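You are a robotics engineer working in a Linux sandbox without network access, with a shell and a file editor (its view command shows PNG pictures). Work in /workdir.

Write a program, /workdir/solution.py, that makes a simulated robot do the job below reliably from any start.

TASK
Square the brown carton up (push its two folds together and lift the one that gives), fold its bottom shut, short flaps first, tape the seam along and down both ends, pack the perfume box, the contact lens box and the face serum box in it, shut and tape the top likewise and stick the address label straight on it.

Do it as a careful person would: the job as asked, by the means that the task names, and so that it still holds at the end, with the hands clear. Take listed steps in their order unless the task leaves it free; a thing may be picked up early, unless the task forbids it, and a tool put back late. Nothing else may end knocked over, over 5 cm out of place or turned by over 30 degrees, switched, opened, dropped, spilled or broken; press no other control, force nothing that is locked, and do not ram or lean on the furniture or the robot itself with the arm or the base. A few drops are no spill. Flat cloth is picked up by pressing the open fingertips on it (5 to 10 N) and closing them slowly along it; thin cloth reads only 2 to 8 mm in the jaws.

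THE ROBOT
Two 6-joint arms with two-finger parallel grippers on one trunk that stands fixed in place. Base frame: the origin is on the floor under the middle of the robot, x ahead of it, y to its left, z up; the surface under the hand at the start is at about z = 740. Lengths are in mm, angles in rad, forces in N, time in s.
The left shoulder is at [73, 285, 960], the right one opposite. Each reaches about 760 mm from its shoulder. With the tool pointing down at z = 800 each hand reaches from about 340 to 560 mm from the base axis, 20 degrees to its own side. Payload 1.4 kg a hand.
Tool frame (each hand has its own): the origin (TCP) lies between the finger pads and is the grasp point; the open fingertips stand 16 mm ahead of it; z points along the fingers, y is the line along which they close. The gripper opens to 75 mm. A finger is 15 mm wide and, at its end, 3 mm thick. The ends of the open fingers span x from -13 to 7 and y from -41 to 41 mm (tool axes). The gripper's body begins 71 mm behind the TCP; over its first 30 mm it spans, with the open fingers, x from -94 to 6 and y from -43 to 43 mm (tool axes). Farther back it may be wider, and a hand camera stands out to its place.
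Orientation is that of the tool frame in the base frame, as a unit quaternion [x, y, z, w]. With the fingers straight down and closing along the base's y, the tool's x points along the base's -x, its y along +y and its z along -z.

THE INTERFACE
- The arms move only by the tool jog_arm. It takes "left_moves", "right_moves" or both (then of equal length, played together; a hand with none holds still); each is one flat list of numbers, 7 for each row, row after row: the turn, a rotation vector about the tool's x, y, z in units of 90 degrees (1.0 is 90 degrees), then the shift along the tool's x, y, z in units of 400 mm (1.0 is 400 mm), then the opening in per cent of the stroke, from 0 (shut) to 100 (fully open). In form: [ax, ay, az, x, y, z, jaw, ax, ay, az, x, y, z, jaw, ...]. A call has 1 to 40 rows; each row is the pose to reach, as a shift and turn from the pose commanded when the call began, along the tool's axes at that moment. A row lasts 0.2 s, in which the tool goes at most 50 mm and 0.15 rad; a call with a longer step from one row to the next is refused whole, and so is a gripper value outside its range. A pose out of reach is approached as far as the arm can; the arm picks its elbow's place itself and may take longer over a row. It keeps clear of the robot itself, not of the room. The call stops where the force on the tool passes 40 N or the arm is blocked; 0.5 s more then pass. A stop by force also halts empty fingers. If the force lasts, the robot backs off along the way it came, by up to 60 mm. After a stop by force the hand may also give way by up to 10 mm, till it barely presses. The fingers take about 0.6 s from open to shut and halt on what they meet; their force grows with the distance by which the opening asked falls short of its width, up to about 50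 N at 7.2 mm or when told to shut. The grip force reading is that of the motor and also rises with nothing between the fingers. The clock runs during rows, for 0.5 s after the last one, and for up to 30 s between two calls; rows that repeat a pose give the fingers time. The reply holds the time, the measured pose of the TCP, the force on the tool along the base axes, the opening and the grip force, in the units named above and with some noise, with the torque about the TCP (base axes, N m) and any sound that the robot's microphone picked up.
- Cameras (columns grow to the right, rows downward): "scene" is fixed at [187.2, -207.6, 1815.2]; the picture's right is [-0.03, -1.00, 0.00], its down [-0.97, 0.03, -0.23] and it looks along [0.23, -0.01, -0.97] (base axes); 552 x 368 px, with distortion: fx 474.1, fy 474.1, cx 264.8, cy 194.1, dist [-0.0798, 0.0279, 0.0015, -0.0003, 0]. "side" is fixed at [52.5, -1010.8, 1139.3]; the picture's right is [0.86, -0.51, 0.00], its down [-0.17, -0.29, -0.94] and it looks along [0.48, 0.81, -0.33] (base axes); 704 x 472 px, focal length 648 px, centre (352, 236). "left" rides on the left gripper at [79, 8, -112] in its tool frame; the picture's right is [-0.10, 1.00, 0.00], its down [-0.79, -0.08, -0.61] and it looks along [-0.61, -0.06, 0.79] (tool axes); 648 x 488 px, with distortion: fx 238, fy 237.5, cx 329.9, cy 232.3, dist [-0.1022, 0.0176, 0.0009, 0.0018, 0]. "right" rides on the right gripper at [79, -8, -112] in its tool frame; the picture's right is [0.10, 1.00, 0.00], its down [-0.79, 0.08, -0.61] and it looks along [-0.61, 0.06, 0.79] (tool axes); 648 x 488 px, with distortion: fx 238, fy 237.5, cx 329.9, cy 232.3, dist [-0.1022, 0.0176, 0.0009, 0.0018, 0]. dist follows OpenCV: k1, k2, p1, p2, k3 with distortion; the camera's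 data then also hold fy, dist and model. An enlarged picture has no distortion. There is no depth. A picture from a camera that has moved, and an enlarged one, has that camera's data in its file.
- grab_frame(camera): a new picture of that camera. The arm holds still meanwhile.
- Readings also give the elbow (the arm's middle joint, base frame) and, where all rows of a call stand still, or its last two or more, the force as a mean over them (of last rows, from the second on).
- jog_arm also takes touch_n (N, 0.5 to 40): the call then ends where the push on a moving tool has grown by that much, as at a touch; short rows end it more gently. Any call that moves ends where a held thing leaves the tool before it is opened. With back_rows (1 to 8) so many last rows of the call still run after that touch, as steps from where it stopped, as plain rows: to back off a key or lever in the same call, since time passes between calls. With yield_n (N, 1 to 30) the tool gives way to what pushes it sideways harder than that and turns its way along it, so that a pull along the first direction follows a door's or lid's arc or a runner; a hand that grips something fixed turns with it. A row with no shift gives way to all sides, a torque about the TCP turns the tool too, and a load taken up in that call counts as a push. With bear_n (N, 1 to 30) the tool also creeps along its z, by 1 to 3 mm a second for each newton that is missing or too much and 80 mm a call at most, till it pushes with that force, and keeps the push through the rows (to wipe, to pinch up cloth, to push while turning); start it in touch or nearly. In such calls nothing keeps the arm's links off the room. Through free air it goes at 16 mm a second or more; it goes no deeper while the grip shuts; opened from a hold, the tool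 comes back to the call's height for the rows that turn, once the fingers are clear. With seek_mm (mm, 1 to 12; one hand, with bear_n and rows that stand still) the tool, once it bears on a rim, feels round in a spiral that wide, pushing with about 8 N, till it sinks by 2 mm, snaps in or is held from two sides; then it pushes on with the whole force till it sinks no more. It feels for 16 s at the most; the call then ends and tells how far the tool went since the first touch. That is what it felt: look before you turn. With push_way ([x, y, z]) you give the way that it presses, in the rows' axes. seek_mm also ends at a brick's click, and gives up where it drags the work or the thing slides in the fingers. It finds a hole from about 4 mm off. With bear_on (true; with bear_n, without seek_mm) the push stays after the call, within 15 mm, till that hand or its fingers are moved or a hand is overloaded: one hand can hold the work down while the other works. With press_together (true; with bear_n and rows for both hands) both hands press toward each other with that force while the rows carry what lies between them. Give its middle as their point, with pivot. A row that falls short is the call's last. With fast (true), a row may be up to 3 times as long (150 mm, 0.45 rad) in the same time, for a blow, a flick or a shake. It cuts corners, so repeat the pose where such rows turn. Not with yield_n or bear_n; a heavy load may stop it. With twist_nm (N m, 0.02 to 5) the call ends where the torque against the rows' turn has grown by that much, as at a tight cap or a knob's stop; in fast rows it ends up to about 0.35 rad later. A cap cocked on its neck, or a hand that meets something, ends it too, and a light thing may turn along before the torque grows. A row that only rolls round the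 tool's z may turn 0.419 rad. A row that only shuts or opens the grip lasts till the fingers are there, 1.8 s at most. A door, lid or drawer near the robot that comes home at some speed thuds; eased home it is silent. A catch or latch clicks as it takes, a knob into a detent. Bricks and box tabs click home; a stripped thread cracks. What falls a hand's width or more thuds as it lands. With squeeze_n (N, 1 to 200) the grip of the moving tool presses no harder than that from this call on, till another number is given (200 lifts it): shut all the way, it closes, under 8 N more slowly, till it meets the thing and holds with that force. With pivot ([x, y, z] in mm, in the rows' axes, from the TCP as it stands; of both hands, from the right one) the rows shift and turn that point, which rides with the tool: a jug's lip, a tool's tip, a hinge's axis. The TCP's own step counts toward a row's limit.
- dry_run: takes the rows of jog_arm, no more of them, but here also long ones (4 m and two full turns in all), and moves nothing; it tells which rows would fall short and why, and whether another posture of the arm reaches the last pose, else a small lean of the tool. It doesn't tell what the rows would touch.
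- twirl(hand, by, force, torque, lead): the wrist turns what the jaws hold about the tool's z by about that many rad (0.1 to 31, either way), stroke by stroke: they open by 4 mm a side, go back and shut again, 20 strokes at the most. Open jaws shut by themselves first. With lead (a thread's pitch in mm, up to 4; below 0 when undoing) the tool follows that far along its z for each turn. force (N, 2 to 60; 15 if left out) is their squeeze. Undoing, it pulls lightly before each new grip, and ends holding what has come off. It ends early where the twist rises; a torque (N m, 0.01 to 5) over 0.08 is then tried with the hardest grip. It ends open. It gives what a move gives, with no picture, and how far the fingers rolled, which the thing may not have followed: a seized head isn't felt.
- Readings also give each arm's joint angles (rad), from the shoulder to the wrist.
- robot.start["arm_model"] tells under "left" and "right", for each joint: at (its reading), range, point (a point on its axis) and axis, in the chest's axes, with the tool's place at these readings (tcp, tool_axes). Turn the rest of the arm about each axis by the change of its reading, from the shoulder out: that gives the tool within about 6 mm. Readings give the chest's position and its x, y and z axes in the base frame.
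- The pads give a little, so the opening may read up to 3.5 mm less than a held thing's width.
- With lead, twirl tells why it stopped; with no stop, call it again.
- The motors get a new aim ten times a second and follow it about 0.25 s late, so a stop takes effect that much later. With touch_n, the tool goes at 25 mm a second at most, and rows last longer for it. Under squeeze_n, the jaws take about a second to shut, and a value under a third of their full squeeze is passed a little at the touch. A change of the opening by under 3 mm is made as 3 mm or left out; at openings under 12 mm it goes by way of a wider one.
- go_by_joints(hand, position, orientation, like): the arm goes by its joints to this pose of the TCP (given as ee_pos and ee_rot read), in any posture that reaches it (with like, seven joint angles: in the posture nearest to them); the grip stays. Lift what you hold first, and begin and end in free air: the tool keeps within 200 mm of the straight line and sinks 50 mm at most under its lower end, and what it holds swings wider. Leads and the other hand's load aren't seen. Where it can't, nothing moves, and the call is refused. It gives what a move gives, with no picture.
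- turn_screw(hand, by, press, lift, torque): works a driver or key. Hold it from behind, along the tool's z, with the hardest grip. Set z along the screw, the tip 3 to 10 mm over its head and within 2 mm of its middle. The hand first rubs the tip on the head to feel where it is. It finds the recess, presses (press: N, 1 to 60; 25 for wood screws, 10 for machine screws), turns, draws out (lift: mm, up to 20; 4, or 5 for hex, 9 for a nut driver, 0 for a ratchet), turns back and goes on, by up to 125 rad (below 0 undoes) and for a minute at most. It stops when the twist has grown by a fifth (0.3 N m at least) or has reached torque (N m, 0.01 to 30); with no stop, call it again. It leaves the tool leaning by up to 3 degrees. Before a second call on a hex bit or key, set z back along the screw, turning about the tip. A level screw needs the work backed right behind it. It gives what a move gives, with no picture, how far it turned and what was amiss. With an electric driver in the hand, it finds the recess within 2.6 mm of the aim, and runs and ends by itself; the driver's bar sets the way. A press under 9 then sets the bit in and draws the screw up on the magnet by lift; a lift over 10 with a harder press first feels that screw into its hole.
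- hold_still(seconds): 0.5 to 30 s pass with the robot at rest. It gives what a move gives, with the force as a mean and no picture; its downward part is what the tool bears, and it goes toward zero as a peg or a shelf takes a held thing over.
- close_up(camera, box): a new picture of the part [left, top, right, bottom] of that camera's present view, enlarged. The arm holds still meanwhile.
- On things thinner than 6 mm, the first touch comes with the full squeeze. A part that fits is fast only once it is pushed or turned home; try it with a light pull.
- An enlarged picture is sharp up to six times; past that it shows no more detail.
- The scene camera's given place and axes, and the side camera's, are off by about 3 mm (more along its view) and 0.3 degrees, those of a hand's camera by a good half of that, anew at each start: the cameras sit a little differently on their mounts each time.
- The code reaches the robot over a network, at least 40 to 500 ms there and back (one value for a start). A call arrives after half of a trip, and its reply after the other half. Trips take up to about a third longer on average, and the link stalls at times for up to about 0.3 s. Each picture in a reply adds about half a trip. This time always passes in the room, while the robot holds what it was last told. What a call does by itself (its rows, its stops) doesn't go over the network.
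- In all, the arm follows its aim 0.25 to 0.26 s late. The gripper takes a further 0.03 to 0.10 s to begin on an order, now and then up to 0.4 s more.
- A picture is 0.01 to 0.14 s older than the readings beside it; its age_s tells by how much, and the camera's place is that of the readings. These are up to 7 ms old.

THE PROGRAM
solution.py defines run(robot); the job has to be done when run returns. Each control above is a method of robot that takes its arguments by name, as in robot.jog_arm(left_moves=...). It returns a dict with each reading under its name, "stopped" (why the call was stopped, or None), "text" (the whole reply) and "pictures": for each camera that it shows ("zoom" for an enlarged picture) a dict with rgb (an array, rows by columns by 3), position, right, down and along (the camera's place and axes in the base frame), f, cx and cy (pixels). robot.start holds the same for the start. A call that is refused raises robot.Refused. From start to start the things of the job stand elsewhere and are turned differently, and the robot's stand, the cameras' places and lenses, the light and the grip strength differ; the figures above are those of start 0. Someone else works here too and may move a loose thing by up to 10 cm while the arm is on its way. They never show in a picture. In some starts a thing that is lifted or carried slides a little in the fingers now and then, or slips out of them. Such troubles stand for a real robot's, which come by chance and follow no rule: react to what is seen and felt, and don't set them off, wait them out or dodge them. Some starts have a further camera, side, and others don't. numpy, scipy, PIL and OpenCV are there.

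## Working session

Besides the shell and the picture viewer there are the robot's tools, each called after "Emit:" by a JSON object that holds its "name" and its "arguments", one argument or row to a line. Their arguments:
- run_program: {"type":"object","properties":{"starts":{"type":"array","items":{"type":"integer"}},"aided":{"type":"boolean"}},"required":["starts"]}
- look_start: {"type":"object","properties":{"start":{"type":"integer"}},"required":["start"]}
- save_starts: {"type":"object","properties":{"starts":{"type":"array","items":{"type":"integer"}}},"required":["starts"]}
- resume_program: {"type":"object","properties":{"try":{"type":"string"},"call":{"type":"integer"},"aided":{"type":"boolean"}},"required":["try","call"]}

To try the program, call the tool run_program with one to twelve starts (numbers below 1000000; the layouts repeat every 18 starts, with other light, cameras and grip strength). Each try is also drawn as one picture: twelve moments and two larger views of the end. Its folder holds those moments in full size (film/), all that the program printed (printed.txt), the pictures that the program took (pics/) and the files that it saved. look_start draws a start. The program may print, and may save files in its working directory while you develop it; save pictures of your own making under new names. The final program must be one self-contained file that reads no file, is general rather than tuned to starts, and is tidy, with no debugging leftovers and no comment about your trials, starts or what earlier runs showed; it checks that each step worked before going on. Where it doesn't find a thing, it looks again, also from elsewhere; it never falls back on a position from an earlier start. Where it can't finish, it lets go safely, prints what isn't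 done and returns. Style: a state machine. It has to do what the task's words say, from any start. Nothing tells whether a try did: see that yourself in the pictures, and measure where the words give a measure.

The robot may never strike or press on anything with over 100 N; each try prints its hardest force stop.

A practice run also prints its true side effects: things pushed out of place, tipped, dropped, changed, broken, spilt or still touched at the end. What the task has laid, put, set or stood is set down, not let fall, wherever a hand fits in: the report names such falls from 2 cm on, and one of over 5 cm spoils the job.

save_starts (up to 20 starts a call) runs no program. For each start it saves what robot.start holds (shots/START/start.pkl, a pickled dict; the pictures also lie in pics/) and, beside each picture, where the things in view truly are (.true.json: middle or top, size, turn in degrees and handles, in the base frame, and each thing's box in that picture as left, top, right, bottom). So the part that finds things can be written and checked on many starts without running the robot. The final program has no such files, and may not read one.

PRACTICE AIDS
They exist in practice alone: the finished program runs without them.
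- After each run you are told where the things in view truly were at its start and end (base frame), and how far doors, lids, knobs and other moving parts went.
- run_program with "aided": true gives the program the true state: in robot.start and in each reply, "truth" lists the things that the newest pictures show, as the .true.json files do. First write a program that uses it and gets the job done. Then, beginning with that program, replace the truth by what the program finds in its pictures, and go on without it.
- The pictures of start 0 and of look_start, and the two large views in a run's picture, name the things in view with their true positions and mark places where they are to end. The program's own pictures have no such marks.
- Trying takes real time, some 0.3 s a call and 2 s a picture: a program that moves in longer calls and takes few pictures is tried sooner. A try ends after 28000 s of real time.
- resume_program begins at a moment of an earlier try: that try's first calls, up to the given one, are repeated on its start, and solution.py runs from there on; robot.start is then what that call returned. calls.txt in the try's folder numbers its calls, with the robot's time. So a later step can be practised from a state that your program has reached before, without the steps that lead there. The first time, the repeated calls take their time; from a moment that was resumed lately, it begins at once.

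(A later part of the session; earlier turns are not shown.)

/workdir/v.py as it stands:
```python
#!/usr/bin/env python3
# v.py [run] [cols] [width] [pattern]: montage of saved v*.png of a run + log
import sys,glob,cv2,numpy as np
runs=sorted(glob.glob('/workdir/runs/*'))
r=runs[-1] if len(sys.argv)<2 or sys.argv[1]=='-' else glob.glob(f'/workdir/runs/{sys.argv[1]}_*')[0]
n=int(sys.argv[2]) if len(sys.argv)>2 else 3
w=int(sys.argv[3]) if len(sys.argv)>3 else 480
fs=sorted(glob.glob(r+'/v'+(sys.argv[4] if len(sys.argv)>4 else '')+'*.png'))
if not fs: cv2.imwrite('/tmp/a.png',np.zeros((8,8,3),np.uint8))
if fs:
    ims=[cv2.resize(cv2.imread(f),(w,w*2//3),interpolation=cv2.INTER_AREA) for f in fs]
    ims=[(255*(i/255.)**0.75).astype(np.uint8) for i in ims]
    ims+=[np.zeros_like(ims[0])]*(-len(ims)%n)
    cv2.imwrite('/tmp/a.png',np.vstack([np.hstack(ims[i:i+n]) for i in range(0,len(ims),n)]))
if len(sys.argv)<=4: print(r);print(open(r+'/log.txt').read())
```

```bash
cd /workdir; cat dev/kin.py dev/body.py dev/carton.py dev/arms.py dev/moves.py
```

```text
import numpy as np
import cv2
from scipy.optimize import least_squares
from scipy.spatial.transform import Rotation as Rot

# ---------------------------------------------------------------- geometry

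X, Y, Z = np.eye(3)
DEG = np.pi / 180
LEFT, RIGHT = "left", "right"


def vec(*a):
    return np.array(a, float)


def unit(v):
    v = np.asarray(v, float)
    return v / np.linalg.norm(v)


def wrap(a):
    return (a + np.pi) % (2 * np.pi) - np.pi


def rot(axis, angle):
    return cv2.Rodrigues(unit(axis) * angle)[0]


def rotvec(R):
    return Rot.from_matrix(R).as_rotvec()


def pose(R, p):
    T = np.eye(4)
    T[:3, :3], T[:3, 3] = R, p
    return T


def inv(T):
    return pose(T[:3, :3].T, -T[:3, :3].T @ T[:3, 3])


def apply(T, p):
    return np.asarray(p, float) @ T[:3, :3].T + T[:3, 3]


def shifted(T, d):
    return pose(T[:3, :3], T[:3, 3] + d)


def turned(T, axis, angle, about):
    R = rot(axis, angle)
    return pose(R @ T[:3, :3], about + R @ (T[:3, 3] - about))


def frame(z, x):
    """Axes with the given z, and x as near to the given one as can be."""
    z = unit(z)
    x = unit(x - z * np.dot(x, z))
    return np.column_stack([x, np.cross(z, x), z])


def blend(A, B, s):
    R = A[:3, :3] @ cv2.Rodrigues(rotvec(A[:3, :3].T @ B[:3, :3]) * s)[0]
    return pose(R, A[:3, 3] + s * (B[:3, 3] - A[:3, 3]))


def apart(A, B):
    """Distance and angle between two poses."""
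    c = (np.trace(A[:3, :3].T @ B[:3, :3]) - 1) / 2
    return np.linalg.norm(A[:3, 3] - B[:3, 3]), np.arccos(np.clip(c, -1, 1))


# ---------------------------------------------------------------- arm model

SIDE = {LEFT: 1.0, RIGHT: -1.0}
MOUNT = {LEFT: vec(60, 300, 960), RIGHT: vec(60, -300, 960)}
SHOULDER, UPPER, FORE, WRIST, HAND, OFFSET, BEND = 20.0, 264.0, 252.2, 74.0, 166.3, 44.0, 0.2402
Q_LOW = vec(-2.583, -1.536, 0.035, -1.536, 0.035, -2.059)
Q_HIGH = vec(3.019, 2.059, 2.96, 1.536, 3.107, 2.059)


def chain(hand, q):
    """Tool pose, joint points and joint axes at the six joint angles q."""
    s = SIDE[hand]
    radial = vec(np.cos(q[0]), -s * np.sin(q[0]), 0)
    normal = vec(-radial[1], radial[0], 0)

    def way(a):
        return radial * np.sin(a) + Z * np.cos(a)

    p1 = MOUNT[hand] + SHOULDER * radial
    p2 = p1 + UPPER * way(q[1])
    p3 = p2 + FORE * way(q[1] + q[2] - BEND)
    pitch = q[1] + q[2] + q[3]
    p4 = p3 + WRIST * way(pitch)
    back = way(pitch + np.pi / 2)
    z = way(pitch) * np.sin(q[4]) - s * normal * np.cos(q[4])
    side = vec(z[1] * back[2] - z[2] * back[1], z[2] * back[0] - z[0] * back[2], z[0] * back[1] - z[1] * back[0])
    x = back * np.cos(q[5]) - s * side * np.sin(q[5])
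    y = side * np.cos(q[5]) + s * back * np.sin(q[5])
    T = pose(np.column_stack([x, y, z]), p4 + HAND * z + OFFSET * x)
    return T, np.array([MOUNT[hand], p1, p2, p3, p4, p4]), np.array([-s * Z, normal, normal, normal, -s * back, -s * z])


def solve(hand, T):
    """Joint angles for a tool pose (elbow up), and how far they are from their ends (rad; below 0: out of reach)."""
    s = SIDE[hand]
    x, z = T[:3, 0], T[:3, 2]
    w = T[:3, 3] - HAND * z - OFFSET * x - MOUNT[hand]
    yaw = np.arctan2(w[1], w[0])
    radial = vec(np.cos(yaw), np.sin(yaw), 0)
    normal = vec(-radial[1], radial[0], 0)
    pitch = np.arctan2(z @ radial, z[2]) % (2 * np.pi)
    r = w @ radial - SHOULDER - WRIST * np.sin(pitch)
    h = w[2] - WRIST * np.cos(pitch)
    c = (r * r + h * h - UPPER ** 2 - FORE ** 2) / (2 * UPPER * FORE)
    elbow = np.arccos(np.clip(c, -1, 1))
    q1 = np.arctan2(r, h) - np.arctan2(FORE * np.sin(elbow), UPPER + FORE * np.cos(elbow))
    q2 = elbow + BEND
    back = radial * np.cos(pitch) - Z * np.sin(pitch)
    q5 = np.arctan2(s * (T[:3, 1] @ back), x @ back)
    q = vec(-s * yaw, q1, q2, wrap(pitch - q1 - q2), np.arccos(np.clip(-s * (z @ normal), -1, 1)), q5)
    stretch = elbow - 0.3 if c < 1 else -0.3 - (c - 1)
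    return q, min(np.min(q - Q_LOW), np.min(Q_HIGH - q), stretch)

# ---------------------------------------------------------------- shapes and clearance

TABLE = 740.0
TIP = vec(0, 0, 16)
# Balls (x, y, z, radius) in the tool frame; a finger's y counts from its inner face.
FINGER = np.array([
    (3, 1.5, 14, 2), (-6, 1.5, 14, 2), (2, 3, 0, 4), (-10, 3, 4, 3), (-21, 3, -2, 3), (0, 6, -15, 6), (-17, 5, -16, 6),
    (-34, 4, -16, 4), (-2, 9, -32, 8), (-22, 8, -33, 9), (-48, 5, -31, 5), (-3, 17, -50, 9), (-25, 12, -50, 11),
    (-48, 8, -49, 9), (-66, 5, -43, 6), (-82, 4, -50, 6), (-98, 3, -53, 6)], float)
PALM = np.array(
    [(x, y, -74, 13) for x in (-6, -31, -57, -83) for y in (-31, 0, 31)]
    + [(-44, 0, z, 31) for z in (-95, -118, -142, -166)] + [(-84, 0, -96, 16)]
    + [(x, 0, -122, 8) for x in (-5, 15, 35, 55)] + [(85, 0, -120, 23)], float)


def hand_balls(gap):
    one = FINGER + vec(0, gap / 2, 0, 0)
    return np.vstack([one, one * vec(1, -1, 1, 1), PALM])


def arm_balls(hand, q):
    _, p, axes = chain(hand, q)
    away = SIDE[hand] * axes[4]
    balls = [np.r_[p[4] + 46 * away, 34], np.r_[(p[3] + p[4]) / 2 + 30 * away, 32], np.r_[p[3], 42]]
    balls += [np.r_[p[2] + s * (p[3] - p[2]), 42] for s in (0, 0.2, 0.4, 0.6, 0.8)]
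    return np.array(balls)


def balls_at(hand, T, gap, load=None):
    """The balls of hand, load and arm with the tool at T, in the base frame."""
    b = hand_balls(gap) if load is None else np.vstack([hand_balls(gap), load])
    return np.vstack([np.column_stack([apply(T, b[:, :3]), b[:, 3]]), arm_balls(hand, solve(hand, T)[0])])


def box_distance(T, half, balls):
    d = np.abs((balls[:, :3] - T[:3, 3]) @ T[:3, :3]) - half
    return np.linalg.norm(np.maximum(d, 0), axis=1) + np.minimum(d.max(1), 0) - balls[:, 3]


def clearance(balls, boxes):
    return min([box_distance(T, half, balls).min() for T, half in boxes], default=999.0)


def ball_clearance(a, b):
    return (np.linalg.norm(a[:, None, :3] - b[None, :, :3], axis=2) - a[:, None, 3] - b[None, :, 3]).min()


def own_clearance(hand, T, balls):
    """How far the hand and wrist stay from their own upper arm."""
    _, p, _ = chain(hand, solve(hand, T)[0])
    return ball_clearance(balls[:-5], np.array([np.r_[p[1] + s * (p[2] - p[1]), 36] for s in (0, 0.2, 0.4, 0.6)]))


def block(x, y, yaw, size, foot=TABLE):
    """An upright box as (pose of its middle, half sizes)."""
    return pose(rot(Z, yaw), (x, y, foot + size[2] / 2)), np.array(size, float) / 2

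# ---------------------------------------------------------------- the opened carton

LONG, WIDE, BOARD, FLAP = 210.0, 150.0, 3.6, 76.8
BOTTOM, LID = -1, 1
WALL_HALF, FLAP_HALF = (50.4, 46.8), (102.5, 72.0)
HALF = vec(LONG / 2 + BOARD, WALL_HALF[0] + BOARD / 2, WIDE / 2 + BOARD)


class Carton:
    """Pose and shape. Its frame: origin in the middle, x along the long walls, y toward the lid, z from wall 0 to wall 2.

    Walls 0 and 2 are the long ones, 1 (at +x) and 3 the short ones. skew is the angle between walls 0 and 3;
    flaps[end][wall] is 0 in line with the wall and 90 degrees when shut.
    """

    def __init__(self, T, skew=np.pi / 2, flaps=None):
        self.T, self.skew = T, skew
        self.flaps = {end: np.zeros(4) if flaps is None else np.array(flaps[end], float) for end in (BOTTOM, LID)}

    def copy(self, T=None):
        return Carton(self.T if T is None else T, self.skew, self.flaps)

    def wall(self, i):
        """The middle of a wall's board, its direction round the carton and its outward normal, in the carton's frame."""
        slant = vec(np.cos(self.skew), 0, np.sin(self.skew))
        along = (X, slant, -X, -slant)[i]
        out = vec(along[2], 0, -along[0])
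        middle = (-WIDE / 2 * slant, LONG / 2 * X, WIDE / 2 * slant, -LONG / 2 * X)[i]
        return middle + BOARD / 2 * out, along, out

    def flap(self, end, i, angle=None):
        """The middle of a flap's crease, the crease's direction, the flap's direction and its outer normal."""
        middle, along, out = self.wall(i)
        a = self.flaps[end][i] if angle is None else angle
        return (middle + end * WALL_HALF[i % 2] * Y, along,
                end * Y * np.cos(a) - out * np.sin(a), out * np.cos(a) + end * Y * np.sin(a))

    def panels(self):
        """Walls, bottom flaps and lid flaps as boxes in the base frame."""
        boxes = []
        for i in range(4):
            middle, along, out = self.wall(i)
            boxes.append((pose(np.column_stack([along, np.cross(out, along), out]), middle),
                          vec((LONG, WIDE)[i % 2] / 2, WALL_HALF[i % 2], BOARD / 2)))
        for end in (BOTTOM, LID):
            for i in range(4):
                crease, along, way, out = self.flap(end, i)
                boxes.append((pose(np.column_stack([along, np.cross(out, along), out]), crease + way * FLAP / 2),
                              vec(FLAP_HALF[i % 2], FLAP / 2, BOARD / 2)))
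        return [(self.T @ T, half) for T, half in boxes]

# ---------------------------------------------------------------- moving the arms

HANDS = (LEFT, RIGHT)
OTHER = {LEFT: RIGHT, RIGHT: LEFT}
STROKE = 75.0
STIFFNESS = vec(80, 80, 80, 16, 10, 10) * 1000
BODY = [block(30, 0, 0, (260, 850, 125))] + [block(*MOUNT[h][:2], 0, (104, 92, 250)) for h in HANDS]
TOP = pose(np.eye(3), (900, 0, TABLE - 50)), vec(780, 1500, 50)


class Trouble(Exception):
    """A step can't go on as planned."""


def down(yaw=0.0, pitch=0.0, roll=0.0):
    """Tool axes pointing down, turned by yaw; the fingers lean outward by pitch and to the left by roll (degrees)."""
    return rot(Z, yaw * DEG) @ rot(Y, -pitch * DEG) @ rot(X, roll * DEG) @ np.diag([-1.0, 1, -1])


def placed(R, point, on_tool=TIP):
    """The tool pose with axes R that puts a point of the tool at a given place."""
    return pose(R, np.asarray(point, float) - R @ np.asarray(on_tool, float))


class Arms:
    """Both arms, in true poses: what the motors read is corrected by each arm's joint offsets and shift."""

    def __init__(self, robot):
        self.robot, self.reading = robot, robot.start
        self.fix = {h: np.zeros(9) for h in HANDS}
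        self.sent = {h: self.raw(h) for h in HANDS}
        self.jaw = {h: 100.0 for h in HANDS}
        self.load = {h: None for h in HANDS}
        self.random = np.random.default_rng(0)

    def raw(self, hand):
        return pose(Rot.from_quat(self.reading[hand + "_ee_rot"]).as_matrix(), self.reading[hand + "_ee_pos"])

    def joints(self, hand):
        return np.delete(np.array(self.reading[hand + "_joint angles"], float), 2)

    def true(self, hand, T, fix=None):
        fix = self.fix[hand] if fix is None else fix
        return shifted(chain(hand, solve(hand, T)[0] + fix[:6])[0], fix[6:])

    def solve(self, hand, T):
        """The motors' angles for a true pose, and their distance from the joints' ends."""
        q, margin = solve(hand, shifted(T, -self.fix[hand][6:]))
        own = q - self.fix[hand][:6]
        return own, min(margin, np.min(own - Q_LOW), np.min(Q_HIGH - own))

    def forward(self, hand, q):
        return shifted(chain(hand, q + self.fix[hand][:6])[0], self.fix[hand][6:])

    def at(self, hand):
        return self.true(hand, self.raw(hand))

    def aim(self, hand):
        return self.true(hand, self.sent[hand])

    def gap(self, hand):
        return float(self.reading[hand + "_finger_gap"])

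    def force(self, hand):
        return np.array(self.reading.get(hand + "_mean force", self.reading[hand + "_wrist_force"]), float)

    def balls(self, hand, T=None, gap=None):
        T = self.at(hand) if T is None else T
        return balls_at(hand, T, self.gap(hand) if gap is None else gap, self.load[hand])

    def rest(self, seconds=0.5):
        self.reading = self.robot.hold_still(seconds=seconds)

    def play(self, paths, jaws=None, **options):
        """Plays true poses as rows. Returns why it was stopped, or None."""
        self.jaw.update(jaws or {})
        count = max(map(len, paths.values()))
        raws = {}
        for hand, path in paths.items():
            solved = [self.solve(hand, T) for T in path]
            if min(margin for _, margin in solved) < 0:
                raise Trouble(f"the {hand} hand can't reach that far")
            raws[hand] = [chain(hand, q)[0] for q, _ in solved]
            raws[hand] += raws[hand][-1:] * (count - len(path))
        for first in range(0, count, 40):
            rows = {}
            for hand, path in raws.items():
                steps = [inv(self.sent[hand]) @ T for T in path[first:first + 40]]
                rows[hand + "_moves"] = [float(v) for D in steps
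                                         for v in (*rotvec(D[:3, :3]) / (np.pi / 2), *D[:3, 3] / 400, self.jaw[hand])]
            self.reading = self.robot.jog_arm(**rows, **options)
            stopped, short = self.reading["stopped"], "out of reach" in self.reading["text"]
            for hand, path in raws.items():
                self.sent[hand] = self.raw(hand) if short else path[:first + 40][-1]
            if stopped:
                self.sent = {h: self.raw(h) for h in HANDS}
            if short:
                raise Trouble("an arm fell short of its way")
            if stopped:
                return stopped
        return None

    def follow(self, ways, speed=150.0, spin=0.5, jaws=None, **options):
        """Takes each hand from its aim through its poses, all in step, setting off and arriving gently."""
        count = max(map(len, ways.values()))
        ways = {h: [self.aim(h)] + list(w) + list(w[-1:]) * (count - len(w)) for h, w in ways.items()}
        times = [0.0]
        for i in range(count):
            need = 1e-4
            for hand, way in ways.items():
                far, turn = apart(way[i], way[i + 1])
                swing = np.abs(self.solve(hand, way[i])[0] - self.solve(hand, way[i + 1])[0]).max()
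                need = max(need, far / min(speed, 220), turn / min(spin, 0.65), swing / 0.8)
            times.append(times[-1] + need)
        rows = int(np.ceil(times[-1] / 0.2)) + (1 if times[-1] > 0.4 else 0)
        pace = np.ones(rows)
        pace[[0, -1]] = 0.5
        moments = np.interp(np.cumsum(pace) / pace.sum() * times[-1], times, np.arange(count + 1))
        legs = np.minimum(moments.astype(int), count - 1)
        paths = {h: [blend(w[i], w[i + 1], m - i) for i, m in zip(legs, moments)] for h, w in ways.items()}
        return self.play(paths, jaws, **options)

    def move(self, hand, *way, **options):
        return self.follow({hand: way}, **options)

    def shift(self, hand, by, **options):
        return self.move(hand, shifted(self.aim(hand), np.asarray(by, float)), **options)

    def grip(self, hand, opening, **options):
        """Opens or shuts the fingers to so many mm."""
        return self.play({hand: [self.aim(hand)]}, {hand: float(np.clip(opening / STROKE * 100, 0, 100))}, **options)

    def settle(self, goals, within=0.6, tries=3):
        """Trims the aims till the hands are read at their goals."""
        for _ in range(tries):
            off = {h: T for h, T in goals.items()
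                   if apart(T, self.at(h))[0] > within or apart(T, self.at(h))[1] > within / 100}
            if not off:
                return
            self.follow({h: [T @ inv(self.at(h)) @ self.aim(h)] for h, T in off.items()})

    def levers(self, hand, T, on_tool):
        """Joint torques (N mm) for each newton along the base axes at a point of the tool."""
        _, points, axes = chain(hand, self.solve(hand, T)[0] + self.fix[hand][:6])
        return np.cross(axes, apply(T, on_tool) - self.fix[hand][6:] - points)

    def exerting(self, hand, T, *pushes):
        """The aim at which the soft arm stands at T while it exerts these (point of the tool, force)."""
        torque = sum(self.levers(hand, T, point) @ force for point, force in pushes)
        return self.forward(hand, self.solve(hand, T)[0] + torque / STIFFNESS)

    def felt(self, hand, on_tool, *known):
        """The force that the tool exerts at a point, besides the known ones, judged by how the joints give way."""
        T = self.at(hand)
        give = self.solve(hand, self.aim(hand))[0] - self.solve(hand, T)[0]
        give -= sum(self.levers(hand, T, point) @ force for point, force in known) / STIFFNESS
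        return np.linalg.lstsq(self.levers(hand, T, on_tool) / STIFFNESS[:, None], give, rcond=None)[0]

    def press_through(self, ways, speed=50.0):
        """Leads loaded hands through poses, adding to each pose what the arm has given way so far."""
        for goals in zip(*ways.values()):
            aims = {}
            for hand, T in zip(ways, goals):
                give = self.solve(hand, self.aim(hand))[0] - self.solve(hand, self.at(hand))[0]
                aims[hand] = [self.forward(hand, self.solve(hand, T)[0] + give)]
            stopped = self.follow(aims, speed)
            if stopped:
                return stopped
        return None

    def room(self, hand, T, boxes, others, gap=None):
        """How far hand, load and arm stay from the boxes, the table, the trunk and the other arm's balls."""
        balls = self.balls(hand, T, gap)
        return min(clearance(balls, boxes + [TOP] + BODY), ball_clearance(balls, others) - 10, own_clearance(hand, T, balls))

    def route(self, hand, goal, boxes, keep=20.0):
        """Poses that lead the hand by its joints to the goal, clear of everything."""
        others = self.balls(OTHER[hand])
        start = self.aim(hand)
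        (first, _), (last, margin) = self.solve(hand, start), self.solve(hand, goal)
        if margin < 0:
            raise Trouble(f"the {hand} hand can't reach that far")
        ends = [(T, self.room(hand, T, boxes, others)) for T in (start, goal)]
        if ends[1][1] < 0:
            raise Trouble(f"no room for the {hand} hand there")

        def poses(a, b):
            n = int(np.abs(b - a).max() / 0.05) + 1
            return [self.forward(hand, a + (b - a) * (i + 1) / n) for i in range(n)]

        def clear(a, b):
            way = poses(a, b)
            for T in way[len(way) // 2::2] + way[::2]:
                need = min([keep] + [room - 2 + 0.15 * apart(T, end)[0] for end, room in ends])
                if self.room(hand, T, boxes, others) < need:
                    return False
            return True

        def lifted(T, q):
            ups = [self.solve(hand, shifted(T, dz * Z + dx * X)) for dz in (60, 130, 210, 300) for dx in (0, -60)]
            return [q] + [up for up, margin in ups if margin > 0.02 and clear(q, up)]

        def length(stops):
            return sum(np.abs(b - a).max() for a, b in zip(stops[:-1], stops[1:]))

        def joined(stops):
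            return [T for a, b in zip(stops[:-1], stops[1:]) for T in poses(a, b)]

        if clear(first, last):
            return poses(first, last)
        outs, ins = lifted(start, first), lifted(goal, last)
        for stops in sorted(([first, a, b, last] for a in outs for b in ins), key=length):
            if clear(stops[1], stops[2]):
                return joined(stops)
        for attempt in range(150):
            a, b = outs[self.random.integers(len(outs))], ins[self.random.integers(len(ins))]
            via = np.clip((a + b) / 2 + self.random.normal(0, 0.25 + attempt / 200, 6), Q_LOW + 0.15, Q_HIGH - 0.15)
            same = np.abs(self.solve(hand, self.forward(hand, via))[0] - via).max() < 1e-3
            way = joined([first, a, via, b, last]) if same and clear(a, via) and clear(via, b) else None
            if way and min(self.solve(hand, T)[1] for T in way) > 0:
                return way
        raise Trouble(f"no clear way for the {hand} hand")

    def travel(self, hand, goal, boxes, keep=20.0, speed=220.0, spin=0.65, jaws=None):
        stopped = self.follow({hand: self.route(hand, goal, boxes, keep)}, speed, spin, jaws)
        if stopped:
            raise Trouble(f"the {hand} hand was stopped on its way: {stopped}")

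# ---------------------------------------------------------------- choosing postures

def score(arms, hand, steps, gap, others, enough, beat):
    """The least of reach margin (in half degrees) and clearance (mm) over steps: (pose, boxes to avoid, boxes the tip may touch)."""
    worst = enough
    for T, _, _ in steps:
        worst = min(worst, arms.solve(hand, T)[1] / DEG * 2)
        if worst <= beat:
            return worst
    for T, avoid, touch in steps:
        balls = arms.balls(hand, T, gap)
        depth = (balls[:, :3] - T[:3, 3]) @ T[:3, 2] + balls[:, 3]
        hind = balls[(depth < -12) | (np.arange(len(balls)) >= 2 * len(FINGER))]
        worst = min(worst, clearance(balls, avoid + BODY), clearance(hind, touch + [TOP]), own_clearance(hand, T, balls))
        if others is not None:
            worst = min(worst, ball_clearance(balls, others) - 10)
        if worst <= beat:
            break
    return worst


def best(arms, hand, options, steps, gap, enough=25.0, others=None):
    """The first option whose steps have enough room, else the one with most."""
    top, chosen = -np.inf, None
    for option in options:
        value = score(arms, hand, steps(option), gap, others, enough, top)
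        if value > top:
            top, chosen = value, option
        if top >= enough:
            break
    return chosen, top
```

```bash
cd /workdir; ./v.py - 4 400 | sed 's/np.float64//g; s/array//g'; cat dev/lab.py dev/fake.py dev/x_flip.py dev/x_fold.py dev/x_tape.py
```

```text
/workdir/runs/053_start8
start t=0 at [ 364.4 -149.6  865.7] x [ 66 -75   0] y [   0    0 -100] skew 89 B [90 91 90 90] L [ 9  0 -9  0] e1 rt
swing left (48, 20, 30, 0) 9 [(-0.3420201433256688), (-0.49999999999999994)]
swing right (42, 30, 20, 0) 3.9329093143751703 [(0.49999999999999994), (0.34202014332566877)]
squeezed t=587.3 at [ 363.4 -146.9  865.9] x [ 66 -75   0] y [   0    0 -100] skew 89 B [90 90 90 90] L [ 9  0 -8  0] e1 ft
     [([-103.,   31.,   14.]), ([111.,  41.,  13.])] [([ 5. , -7.4, -0.6]), ([-5. ,  3.3,  2.6])]

"""offline: all modules, ideal arms"""
import os,sys,types,numpy as np
os.makedirs('/tmp/fake',exist_ok=True);_d=os.getcwd();os.chdir('/tmp/fake')
_src=open('/workdir/solution.py').read()
exec(compile(_src,'solution.py','exec'),globals());os.chdir(_d)
import pickle,json,glob
class _R: start=pickle.load(open('/workdir/shots/8/start.pkl','rb'))
a=Arms(_R())
def truth(i):
    T={}
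    for f in glob.glob(f'/workdir/shots/{i}/pics/*.true.json'):
        for t in json.load(open(f))['things']: T[t['name']]=t
    return T
#!/usr/bin/env python3
"""Runs solution.py against an ideal kinematic robot (no physics); pictures are blank."""
import sys,os,numpy as np,time
os.makedirs('/tmp/fake',exist_ok=True);os.chdir('/tmp/fake')
G={'__name__':'sol_'};exec(compile(open('/workdir/solution.py').read(),'solution.py','exec'),G)
G['STIFFNESS']*=1e3
Rot,pose,Rig,View=G['Rot'],G['pose'],G['Rig'],G['View']
class Fake:
    class Refused(Exception): pass
    start={}
    def bind(s,a): s.T={h:a.sent[h].copy() for h in('left','right')};s.gap={h:a.jaw[h]*.75 for h in s.T};s.t=0;s.trace=[]
    def read(s):
        r={'stopped':None,'text':'','time':round(s.t,1)}
        for h,T in s.T.items():
            r[h+'_ee_pos']=T[:3,3];r[h+'_ee_rot']=Rot.from_matrix(T[:3,:3]).as_quat();r[h+'_finger_gap']=s.gap[h];r[h+'_wrist_force']=[0,0,0];r[h+'_grasp_force']=0;r[h+'_torque']=[0,0,0]
        return r
    def jog_arm(s,**k):
        for h in s.T:
            if h+'_moves' in k:
                rows=np.reshape(k[h+'_moves'],(-1,7));T0=s.T[h];last=T0;assert len(rows)<=40
                for r in rows:
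                    T=T0@pose(Rot.from_rotvec(r[:3]*np.pi/2).as_matrix(),r[3:6]*400);d,an=G['apart'](T,last);last=T
                    assert d<=50 and an<=.15,(d,an)
                s.T[h]=T;s.gap[h]=rows[-1,6]*.75
        s.t+=.2*len(rows)+.7
        return s.read()
    def hold_still(s,seconds): s.t+=seconds;return s.read()
F=Fake();init=Rig.__init__
def _init(s,robot,resume=None): init(s,robot,resume);F.bind(s.a);s.fake=True
Rig.__init__=_init
Rig.zoom=lambda *a,**k:None;Rig.pic=lambda *a,**k:None;Rig.angles=lambda *a,**k:{};Rig.ck=lambda *a:None;Rig.show=lambda *a,**k:None
Rig.carton=lambda s,*a,expect=None,**k:(s.m.__setitem__('K',expect) if expect is not None else None) or s.m['K'].copy()
t=time.time()
try: G['run'](F)
finally: print(open('log.txt').read()[-5000:]);print('cpu',round(time.time()-t,1),'sim',round(F.t))
def standing(x,y,yaw,up,xsign=-1):
    ux=rot(Z,yaw*DEG)@(xsign*Y);return pose(np.column_stack([ux,up*Z,np.cross(ux,up*Z)]),(x,y,TABLE+127))
def on_table(K,T,up=0):
    low=min((B[2,3]-np.abs(B[2,:3])@h) for B,h in K.copy(T).panels())
    return shifted(T,Z*(TABLE-low+up))
def pinch(K,T,end,i,bend,sx,skewed=0,depth=22,off=0):
    """tool pose that holds a flap by its edge, the flap at angle bend"""
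    crease,along,way,out=K.flap(end,i,bend*DEG)
    R=frame(-way,sx*along);R=R@rot(Y,skewed*DEG)
    return T@pose(R,crease+way*(FLAP-depth+16*0)+along*off)
def tumble(g,K,goal,end,boxes,hands=HANDS):
    a=g.a;i=2 if K.T[2,2]>0 else 0;k=4+(4 if end==LID else 0)+i
    crease=K.flap(end,i)[0];c0,c1=apply(K.T,crease),apply(goal,crease)
    fwd=goal[:3,:3]@K.wall(i)[2];axis=np.cross(Z,fwd)
    def at(phi,c,s=1):
        R=rot(axis,(phi-90)*DEG)@goal[:3,:3];R0=rot(axis,-90*DEG)@goal[:3,:3]
        R=blend(pose(K.T[:3,:3]@R0.T,0),np.eye(4),s)[:3,:3]@R
        return pose(R,c-R@crease)
    top=c1-fwd*165;top[2]=TABLE+243
    seq=[(0,K.T)]+[(p,at(p,c0+(top-c0)*s,s)) for p,s in((12,.33),(26,.66),(55,1))]
    seq+=[(p,on_table(K,at(p,c1-fwd*d))) for p,d in((60,140),(70,90),(80,42),(90,0))]
    def steps(o):
        p0,p1,p2,sx,sk=o;out=[]
        for n,(phi,T) in enumerate(seq):
            b=phi-np.interp(n,(0,3,7),(p0,p1,p2));N=K.copy(T);N.flaps[end][i]=b*DEG;P=N.panels()
            out.append((pinch(K,T,end,i,b,sx,sk,depth=12),boxes,P[:k]+P[k+1:]))
        out.append((shifted(out[-1][0],-32*out[-1][0][:3,2]),)+out[-1][1:])
        first=pose(out[0][0][:3,:3],pinch(K,K.T,end,i,0,sx,sk,depth=5)[:3,3]);P=K.panels();P=P[:k]+P[k+1:]
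        return [(shifted(first,-45*first[:3,2]+15*K.T[:3,1]*end),boxes,P),(first,boxes,P)]+out
    opts=sorted([(p0,p1,p2,sx,sk) for p0 in(20,30,40,50,60) for p1 in(55,65,75) for p2 in(55,65,75,85) for sx in(1,-1) for sk in(0,15,-15,30,-30,45,-45)],key=lambda o:o[0]-o[1]-o[2]+abs(o[4]))
    ch={h:best(a,h,opts,steps,50,12) for h in hands};log('tumble',ch)
    h=max(hands,key=lambda h:ch[h][1]);o=ch[h][0];back,first,*way,away=[s[0] for s in steps(o)]
    a.grip(h,75);a.travel(h,back,boxes+K.panels(),keep=12,jaws={h:100});a.move(h,first,speed=60);g.pic('side','pre')
    a.move(h,way[0],speed=35,jaws={h:45});a.grip(h,0,squeeze_n=15);g.show('pinched',[h]);g.carton('pinched');g.pic('side','pinched')
    for k in(2,4,6,8):
        a.move(h,*way[k-2+(k==2):k],speed=70,spin=.4);g.show(str(k),[h]);N=g.carton(str(k));log('   off',apart(N.T,seq[k-1][1])[0],apart(N.T,seq[k-1][1])[1]/DEG);g.pic('side',str(k))
    a.grip(h,50,squeeze_n=200);a.move(h,away,speed=60)
    return g.carton('tumbled',expect=K.copy(goal))
import itertools
def choices(*ranges):
    """All combinations, those of early entries first."""
    return [tuple(r[i] for r,i in zip(ranges,ix)) for ix in sorted(itertools.product(*(range(len(r)) for r in ranges)),key=sum)]
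def facing(K,way):
    return max(range(4),key=lambda i:(K.T[:3,:3]@K.wall(i)[2])@way)
def slot(end,i): return 4+(4 if end==LID else 0)+i
def without(K,*ks): return [b for k,b in enumerate(K.panels()) if k not in ks]
def bent(K,end,i,deg):
    N=K.copy();N.flaps[end][i]=deg*DEG;return N
def hold(g,K,h,end,boxes):
    a=g.a;i=facing(K,-X);R3=K.T[:3,:3]
    def at(o,bend,back=0):
        lean,b,off,sx=o;crease,along,way,out=K.flap(end,i,bend*DEG)
        own=along*np.sign((R3@along)[1])*SIDE[h]
        z=-way*np.cos(lean*DEG)-own*np.sin(lean*DEG)
        return K.T@placed(frame(z,sx*own),crease+way*(FLAP-32+back)+own*off)
    def steps(o):
        b0=K.flaps[end][i]/DEG
        return [(at(o,b,back),boxes,without(K,slot(end,i))) for b,back in((b0,50),(b0,0),(o[1],0))]
    o,v=best(a,h,choices((35,45,25,55),(-5,),(40,55,25),(1,-1)),steps,40,15,a.balls(OTHER[h]));log('hold',h,o,v)
    above,on,out=[s[0] for s in steps(o)]
    a.grip(h,45,squeeze_n=200);a.travel(h,above,boxes+K.panels(),keep=12);a.move(h,on,speed=70);a.grip(h,0,squeeze_n=30)
    a.move(h,out,speed=40);K.flaps[end][i]=o[1]*DEG
    return on,above,lambda b:at(o,b)
def let_go(g,K,h,end,way):
    a=g.a;a.move(h,way[0],speed=40);a.grip(h,40,squeeze_n=200);a.move(h,way[1],speed=80);K.flaps[end][facing(K,-X)]=0
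def splay(g,K,h,end,boxes,held,goal=-28):
    a=g.a;R3=K.T[:3,:3];own=SIDE[h]*R3[:,0]*np.sign(R3[1,0]);far=np.cross(own,Z)*SIDE[h];i=facing(K,X);b0=K.flaps[end][i]/DEG
    def at(o,th,gap=0,r=55):
        lean,pitch,yaw,off=o;crease,along,way,out=K.flap(end,i,th*DEG)
        R=rot(np.cross(far,Z),pitch*DEG)@frame(-Z*np.cos(lean*DEG)-own*np.sin(lean*DEG),own)@rot(Z,yaw*DEG*SIDE[h])
        return placed(R,apply(K.T,crease+way*r-out*(BOARD/2+2+gap))+own*off,(-1.5,0,16))
    def steps(o):
        return [(at(o,b0,30,95),boxes+K.panels(),[])]+[(at(o,t,gap),boxes,without(K,slot(end,i))) for t,gap in((b0,20),(b0,0),(goal,0))]
    o,v=best(a,h,choices((20,10,30),(25,35,15),(0,20,-20,40,-40),(20,0,35)),steps,0,12,a.balls(OTHER[h]));log('splay',h,i,o,v)
    a.grip(h,0,squeeze_n=200);a.travel(h,at(o,b0,30,95),boxes+K.panels(),keep=10);a.move(h,at(o,b0,15),at(o,b0),speed=60)
    P=[shifted(at(o,b0),d*far-d*d/400*Z) for d in(20,40,55,70)]
    a.follow({h:P,OTHER[h]:[held(t) for t in(-8,-11,-14,-17)]},speed=50);g.carton('splay')
    a.follow({h:P[2::-1]+[at(o,0,15),at(o,b0,30,95)],OTHER[h]:[held(t) for t in(-14,-11,-8,-5)]},speed=70)
def short(g,K,h,end,goal,boxes,waits=(0,)):
    a=g.a;R3=K.T[:3,:3];own=SIDE[h]*R3[:,0]*np.sign(R3[1,0]);far=np.cross(own,Z)*SIDE[h];i=facing(K,own)
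    N=K.copy();n=facing(K,-X);keep=N.wall(n)[0];N.skew=np.pi/2;N.T=shifted(N.T,R3@(keep-N.wall(n)[0]))
    def at(o,th,gap=0,r=55,s=9):
        l0,l1,pitch,yaw=o;crease,along,way,out=N.flap(end,i,th*DEG);lean=np.interp(th,(0,90,150),(l0,l1,4));s=np.interp(th,(0,60,120),(s,s,20))
        R=rot(np.cross(far,Z),pitch*DEG)@frame(-Z*np.cos(lean*DEG)-own*np.sin(lean*DEG),-far)@rot(Z,yaw*DEG*SIDE[h])
        return placed(R,apply(N.T,crease+way*r+out*(BOARD/2+1.5+gap))+far*(s-WIDE/2),(5,0,16))
    def steps(o):
        return [(at(o,0,30,s=20),boxes+K.panels(),[])]+[(at(o,t),boxes,without(N,slot(end,i),slot(end,n),n)) for t in np.linspace(0,goal,5)]
    o,v=best(a,h,choices((40,30,50),(25,15,30),(-3,-8,0),(0,8,-8)),steps,0,12,a.balls(OTHER[h]));log('short',h,i,o,v,[round(clearance(a.balls(h,s[0],0),[N.panels()[k] for k in(n,slot(end,n))])) for s in steps(o)])
    a.grip(h,0,squeeze_n=200);a.travel(h,at(o,0,30,s=20),boxes+K.panels(),keep=10)
    for t0,t1 in((0,45),(45,90)):
        a.move(h,*[at(o,t) for t in np.linspace(t0,t1,4)],speed=50);g.show(f'to {t1}',[h]);M=g.carton(f'to {t1}')
        if M.flaps[end][i]<(t1-35)*DEG and not hasattr(g,'fake'): g.zoom('scene',M.T[:3,3]+90*Z,150,'jam');raise Trouble('jam')
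    for w in waits:
        a.move(h,*[at(o,t) for t in np.linspace(90,goal,6)],speed=50)
        if w: a.rest(w)
        g.show(f'to {goal}',[h]);g.carton(f'to {goal} {w}s');g.pic('scene',f'f{i}')
        a.move(h,at(o,130),at(o,110),at(o,90),at(o,70),speed=60);g.carton('off')
    a.move(h,at(o,55,25));K.flaps[end][i]=90*DEG;K.T,K.skew=N.T,N.skew
def fold(g,K,end,boxes):
    a=g.a
    for h in(LEFT,RIGHT):
        way=hold(g,K,h,end,boxes);K=g.carton('held',expect=K)
        if h==LEFT: splay(g,K,RIGHT,end,boxes,way[2]);K=g.carton('splayed',expect=K)
       
        short(g,K,OTHER[h],end,150,boxes,(1,10,20) if h==LEFT else (30,));K=g.carton('short',expect=K)
        if h==LEFT: let_go(g,K,h,end,way);a.travel(h,PARK[h],boxes+K.panels());K=g.carton('free',expect=K)
    g.m['way']=way[:2];g.ck('s')
    let_go(g,K,RIGHT,end,way)
    return longs(g,K,end,boxes)
def longs(g,K,end,boxes,r=48):
    a=g.a;R3=K.T[:3,:3];left=R3[:,0]*np.sign(R3[1,0]);far=np.cross(left,Z)
    flap={LEFT:facing(K,X),RIGHT:facing(K,-X)}
    def at(h,o,th,gap=0):
        lean,pitch,yaw=o;own=SIDE[h]*left;crease,along,way,out=K.flap(end,flap[h],th*DEG)
        R=rot(np.cross(far,Z),pitch*DEG)@frame(-Z*np.cos(lean*DEG)-own*np.sin(lean*DEG),own)@rot(Z,yaw*DEG*SIDE[h])
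        return placed(R,apply(K.T,crease+way*r+out*(BOARD/2+gap))+own*np.interp(th,(30,80),(0,18)),(-1.5,0,16))
    o={}
    for h in HANDS:
        steps=lambda o:[(at(h,o,0,30),boxes+K.panels(),[])]+[(at(h,o,t),boxes,without(K,slot(end,flap[h]))) for t in np.linspace(0,90,5)]
        opts=choices((35,45,25,55),(0,10,-10,20) if h==LEFT else (15,25,35,45),(0,20,-20,40,-40))
        o[h],v=best(a,h,opts,steps,0,12,a.balls(LEFT,at(LEFT,o[LEFT],90),0) if h==RIGHT else None);log('long',h,o[h],v)
    for h in(RIGHT,LEFT):
        a.grip(h,0,squeeze_n=200);a.travel(h,at(h,o[h],0,30),boxes+K.panels(),keep=10)
    for t in(0,12,24,36,48,60,72,82,90):
        a.press_through({h:[at(h,o[h],t)] for h in HANDS});g.show(f'{t}');g.carton('  ')
        if t in(24,60,90): g.pic('side',str(t))
    a.rest(10);g.carton('10 s')
    a.follow({h:[at(h,o[h],70),at(h,o[h],45,25)] for h in HANDS},speed=60)
    for i in(0,2): K.flaps[end][i]=55*DEG
    return g.carton('folded',expect=K)
def corner(K,end,i,h,o,th,back=0):
    lean,sx=o[:2];crease,along,way,out=K.flap(end,i,th*DEG);own=along*np.sign((K.T[:3,:3]@along)[1])*SIDE[h]
    z=-way*np.cos(lean*DEG)-own*np.sin(lean*DEG);x=way*np.sin(lean*DEG)-own*np.cos(lean*DEG)
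    return K.T@placed(frame(z,sx*x),crease+way*56+own*(FLAP_HALF[0]-22),(0,0,10+back))
def corner_steps(K,end,i,h,boxes,goal):
    b0=K.flaps[end][i]/DEG;rest=without(K,slot(end,i))
    return lambda o:[(corner(K,end,i,h,o,b0,45),boxes,rest)]+[(corner(K,end,i,h,o,t),boxes+rest,[]) for t in np.linspace(b0,goal,4)]+[(corner(K,end,i,h,o,45,45),boxes,rest)]
def roll_down(g,K,end,i,boxes,goal=78,h=LEFT):
    a=g.a;b0=K.flaps[end][i]/DEG
    o,v=best(a,h,choices((75,68,82,90),(-1,)),corner_steps(K,end,i,h,boxes,goal),4,2.5,a.balls(OTHER[h]));log('corner',i,o,v)
    at=lambda t,back=0:corner(K,end,i,h,o,t,back)
    a.grip(h,30,squeeze_n=200);a.travel(h,at(b0,45),boxes+K.panels(),keep=10);a.move(h,at(b0),speed=60);a.grip(h,0,squeeze_n=35)
    for t in(12,24,36,48,60,70,goal,goal):
        a.press_through({h:[at(t)]});g.show(f'{t}',[h])
        if t in(24,48,70): g.carton('  ');g.joints('   ',h)
    a.rest(8);g.carton('8 s');g.pic('side','rolled')
    a.press_through({h:[at(65),at(55),at(48)]});a.move(h,at(45),speed=40);a.grip(h,22,squeeze_n=200);a.move(h,at(45,45),speed=60)
    K.flaps[end][i]=45*DEG
    return g.carton('rolled',expect=K)
def straddle(K,end,s,up,lean=35,pitch=0):
    left=K.T[:3,0]*np.sign(K.T[1,0]);far=np.cross(left,Z)
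    R=rot(left,-pitch*DEG)@frame(-Z*np.cos(lean*DEG)-left*np.sin(lean*DEG),left)
    return placed(R,K.T[:3,3]+s*left+(WALL_HALF[0]+BOARD/2+up)*Z,(5,0,16))
def flatten(g,K,end,boxes,s=-20):
    a=g.a;h=LEFT
    o,v=best(a,h,choices((35,45,25),(0,)),lambda o:[(straddle(K,end,s,u,*o),boxes,[]) for u in(70,0)],75,12);log('flatten',o,v)
    a.grip(h,75);a.travel(h,straddle(K,end,s,75,*o),boxes+K.panels(),keep=10);g.carton('over')
    for u,gap in((40,75),(28,72),(18,62),(9,50),(3,40),(0,36)):
        a.jaw[h]=gap/.75;a.press_through({h:[straddle(K,end,s,u,*o)]})
    for i in(0,2): K.flaps[end][i]=90*DEG
    return g.carton('flat',expect=K)
ROLL,ROLLER,BLADE,HANDLE=vec(36,7,28),vec(142,-52,28),vec(131,-27,28),vec(-62,-17,29)
GUN_BALLS=np.array([(36+30*np.cos(t),7+30*np.sin(t),z,24) for t in np.arange(8)*np.pi/4 for z in(20,38)]+[(x,-17,29,15) for x in(-140,-115,-90,-65,-40)]+[(100,-22,z,14) for z in(12,42)],float)
def gun_grip(pitch,x=-62):
    """tool pose in the gun's frame"""
    z=vec(np.sin(pitch*DEG),0,-np.cos(pitch*DEG))
    return pose(frame(z,X),(x,-17,27))
def gun_at(K,s,u,beta,across=0):
    """gun pose with the roller's middle s to the left of the carton's middle and u over its top"""
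    left=K.T[:3,0]*np.sign(K.T[1,0]);far=np.cross(left,Z)
    f=-Z*np.cos(beta*DEG)-left*np.sin(beta*DEG)
    return placed(frame(-far,f),K.T[:3,3]+s*left+across*far+(HALF[1]+u)*Z,ROLLER)
def take_gun(g,G,boxes,p=20):
    a=g.a;h=RIGHT;H=gun_grip(p);T=G@H;log('grasp margin',a.solve(h,T)[1]/DEG)
    a.grip(h,55,squeeze_n=200);a.travel(h,shifted(T,70*Z),boxes,keep=15);a.move(h,T,speed=60);a.settle({h:T})
    a.grip(h,0);a.rest();g.show('gripped',[h])
    a.load[h]=np.column_stack([apply(inv(H),GUN_BALLS[:,:3]),GUN_BALLS[:,3]])
    a.shift(h,90*Z,speed=50);g.show('lifted',[h]);g.joints('lifted',h);log('weight',a.felt(h,apply(inv(H),(30,0,26))))
    return H
class Taper:
    def __init__(s,g,K):
        s.g,s.K,s.H=g,K,g.m['H'];s.left=K.T[:3,0]*np.sign(K.T[1,0]);s.far=np.cross(s.left,Z)
        s.roller=apply(inv(s.H),ROLLER);s.weight=(apply(inv(s.H),(30,0,26)),4*Z);s.axes=np.column_stack([s.far,s.left,Z]);s.bias=np.zeros(3)
    def aim(s,at,u,beta,fs=0,fu=0):
        return s.g.a.exerting(RIGHT,shifted(gun_at(s.K,at,u,beta)@s.H,s.bias),s.weight,(s.roller,fs*s.left+fu*Z))
    def tell(s,tag,pic=True,cam='side'):
        a=s.g.a;G=a.at(RIGHT)@inv(s.H);p=apply(G,ROLLER);F=a.felt(RIGHT,s.roller,s.weight)@s.axes
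        f=G[:3,0]@s.axes;w=(p-s.K.T[:3,3])@s.axes-HALF[1]*Z
        log(tag,'roller',w,f'beta {np.arctan2(-f[1],-f[2])/DEG:.0f} axis',np.round(G[:3,2]@s.axes/DEG)[1:],'F',F,'read',-a.force(RIGHT)@s.axes-4*Z)
        if pic: s.g.zoom(cam,p+15*Z,85,tag)
        return w
def watch(g,h,point,sights,boxes,ds=(220,180,260,300),off=.3):
    a=g.a
    for sight,d,yaw in choices(sights,ds,sorted(range(-180,180,15),key=abs)):
        T=pose(frame(sight,rot(Z,yaw*DEG)@-Y)@rot(X,-off),point-unit(sight)*d)@inv(g.e.mount[h])
        if a.solve(h,T)[1]>0.1 and a.room(h,T,boxes,a.balls(OTHER[h]))>25:
            try: return a.travel(h,T,boxes,keep=10,jaws={h:100})
            except Trouble as x: log(x)
    log('no view')
def pin(K,s,across,lean,way,spin,up=0):
    left=K.T[:3,0]*np.sign(K.T[1,0]);far=np.cross(left,Z);d=left*np.cos(way*DEG)+far*np.sin(way*DEG)
    return placed(frame(-Z*np.cos(lean*DEG)-d*np.sin(lean*DEG),d)@rot(Z,spin*DEG),K.T[:3,3]+s*left+across*far+(HALF[1]+up)*Z,(3,0,16))
def lead(t,tag,way,speed=30,free=(0,)):
    """roller along (s,u,beta,fs,fu); afterwards the miss along the free axes goes into the bias"""
    t.g.a.move(RIGHT,*[t.aim(*w) for w in way],speed=speed);w=t.tell(tag,0);miss=vec(0,*way[-1][:2])-w
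    for k in free: t.bias+=0.7*miss[k]*t.axes[:,k]
    return w
def reach(t,tag,w,ok):
    for _ in range(4):
        if ok(lead(t,tag,[w],30,(0,1,2))): return
    raise Trouble(tag)
def lay(g,K,boxes):
    a=g.a;t=Taper(g,K);W=HALF[0]+12
    lead(t,'near',[(-W-18,-45,-30)],60,(0,1,2));lead(t,'near',[(-W-12,-45,-30)],60,(0,1,2))
    lead(t,'press',[(-W,-45,-30,5)],30);lead(t,'up',[(-W,-8,-22,4,1.5)],30);g.carton('  ')
    reach(t,'over',(-W,20,-15,0,2),lambda w:w[2]>15)
    reach(t,'in',(-98,18,-12,1.5,1),lambda w:w[1]>-106 and w[2]>11)
    lead(t,'down',[(-98,12,-10,1.5,-8)],30);g.zoom('side',K.T[:3,3]-100*t.left+50*Z,80,'down')
    for s in(-65,-30,0): lead(t,f's{s}',[(s,12,s/10,1.5,-10)],35,(0,1))
    g.carton('  ');a.move(LEFT,straddle(K,BOTTOM,75,45),speed=60);K2=g.carton('left off');g.zoom('side',K.T[:3,3]+50*Z,110,'mid')
    sweep=np.vstack([a.balls(RIGHT,gun_at(K,s,u,b)@t.H) for s,u,b in((0,12,0),(50,12,10),(100,5,30),(125,10,46),(120,-55,50),(125,-55,15))])
    o,v=best(a,LEFT,choices((20,0,40),(58,),(45,38),(45,60,75),(-45,-70,-90)),lambda o:[(pin(K,*o,u),[],[]) for u in(30,-12)],0,25,sweep);log('pin',o,v);g.m['pin']=o
    a.grip(LEFT,0);a.travel(LEFT,pin(K,*o,30),boxes+K.panels(),keep=10);a.move(LEFT,pin(K,*o,2),speed=50)
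    a.move(LEFT,a.exerting(LEFT,pin(K,*o),(TIP,-15*Z)),speed=40);log('pin',(apply(a.at(LEFT),TIP)-K.T[:3,3])@t.axes-HALF[1]*Z,a.felt(LEFT,TIP)@t.axes);g.carton('  ')
    for s,b in((45,10),(95,30)): lead(t,f's{s}',[(s,12,b,1.5,-7)],35,(0,1))
    lead(t,'ease',[(100,14,36,1.5,0)],35,(0,1))
    reach(t,'out',(W+8,13,45,2,0),lambda w:w[1]>W+2)
    reach(t,'below',(W+6,-10,50,.5,-2),lambda w:w[2]<-2)
    lead(t,'press',[(W,-10,50,-4,-1.5)],30);g.carton('  ')
    lead(t,'tail',[(W,-52,50,-4,-1.5)],30,(0,2));g.carton('  ');g.zoom('scene',K.T[:3,3]+50*Z,150,'laid')
    g.m['bias']=t.bias;g.m['K0']=K
    return t
def cut(t,u=-52):
    g=t.g;K=t.K
    for b in(42,34,26,18,10):
        R=gun_at(K,0,0,b)[:3,:3];d=R@(BLADE-ROLLER)@t.axes
        lead(t,f'b{b}',[(HALF[0]+max(12,-d[1]),u,b,-4,-1.5)],40)
        if 'snap' in g.a.reading['text']: break
    g.carton('  ')
```

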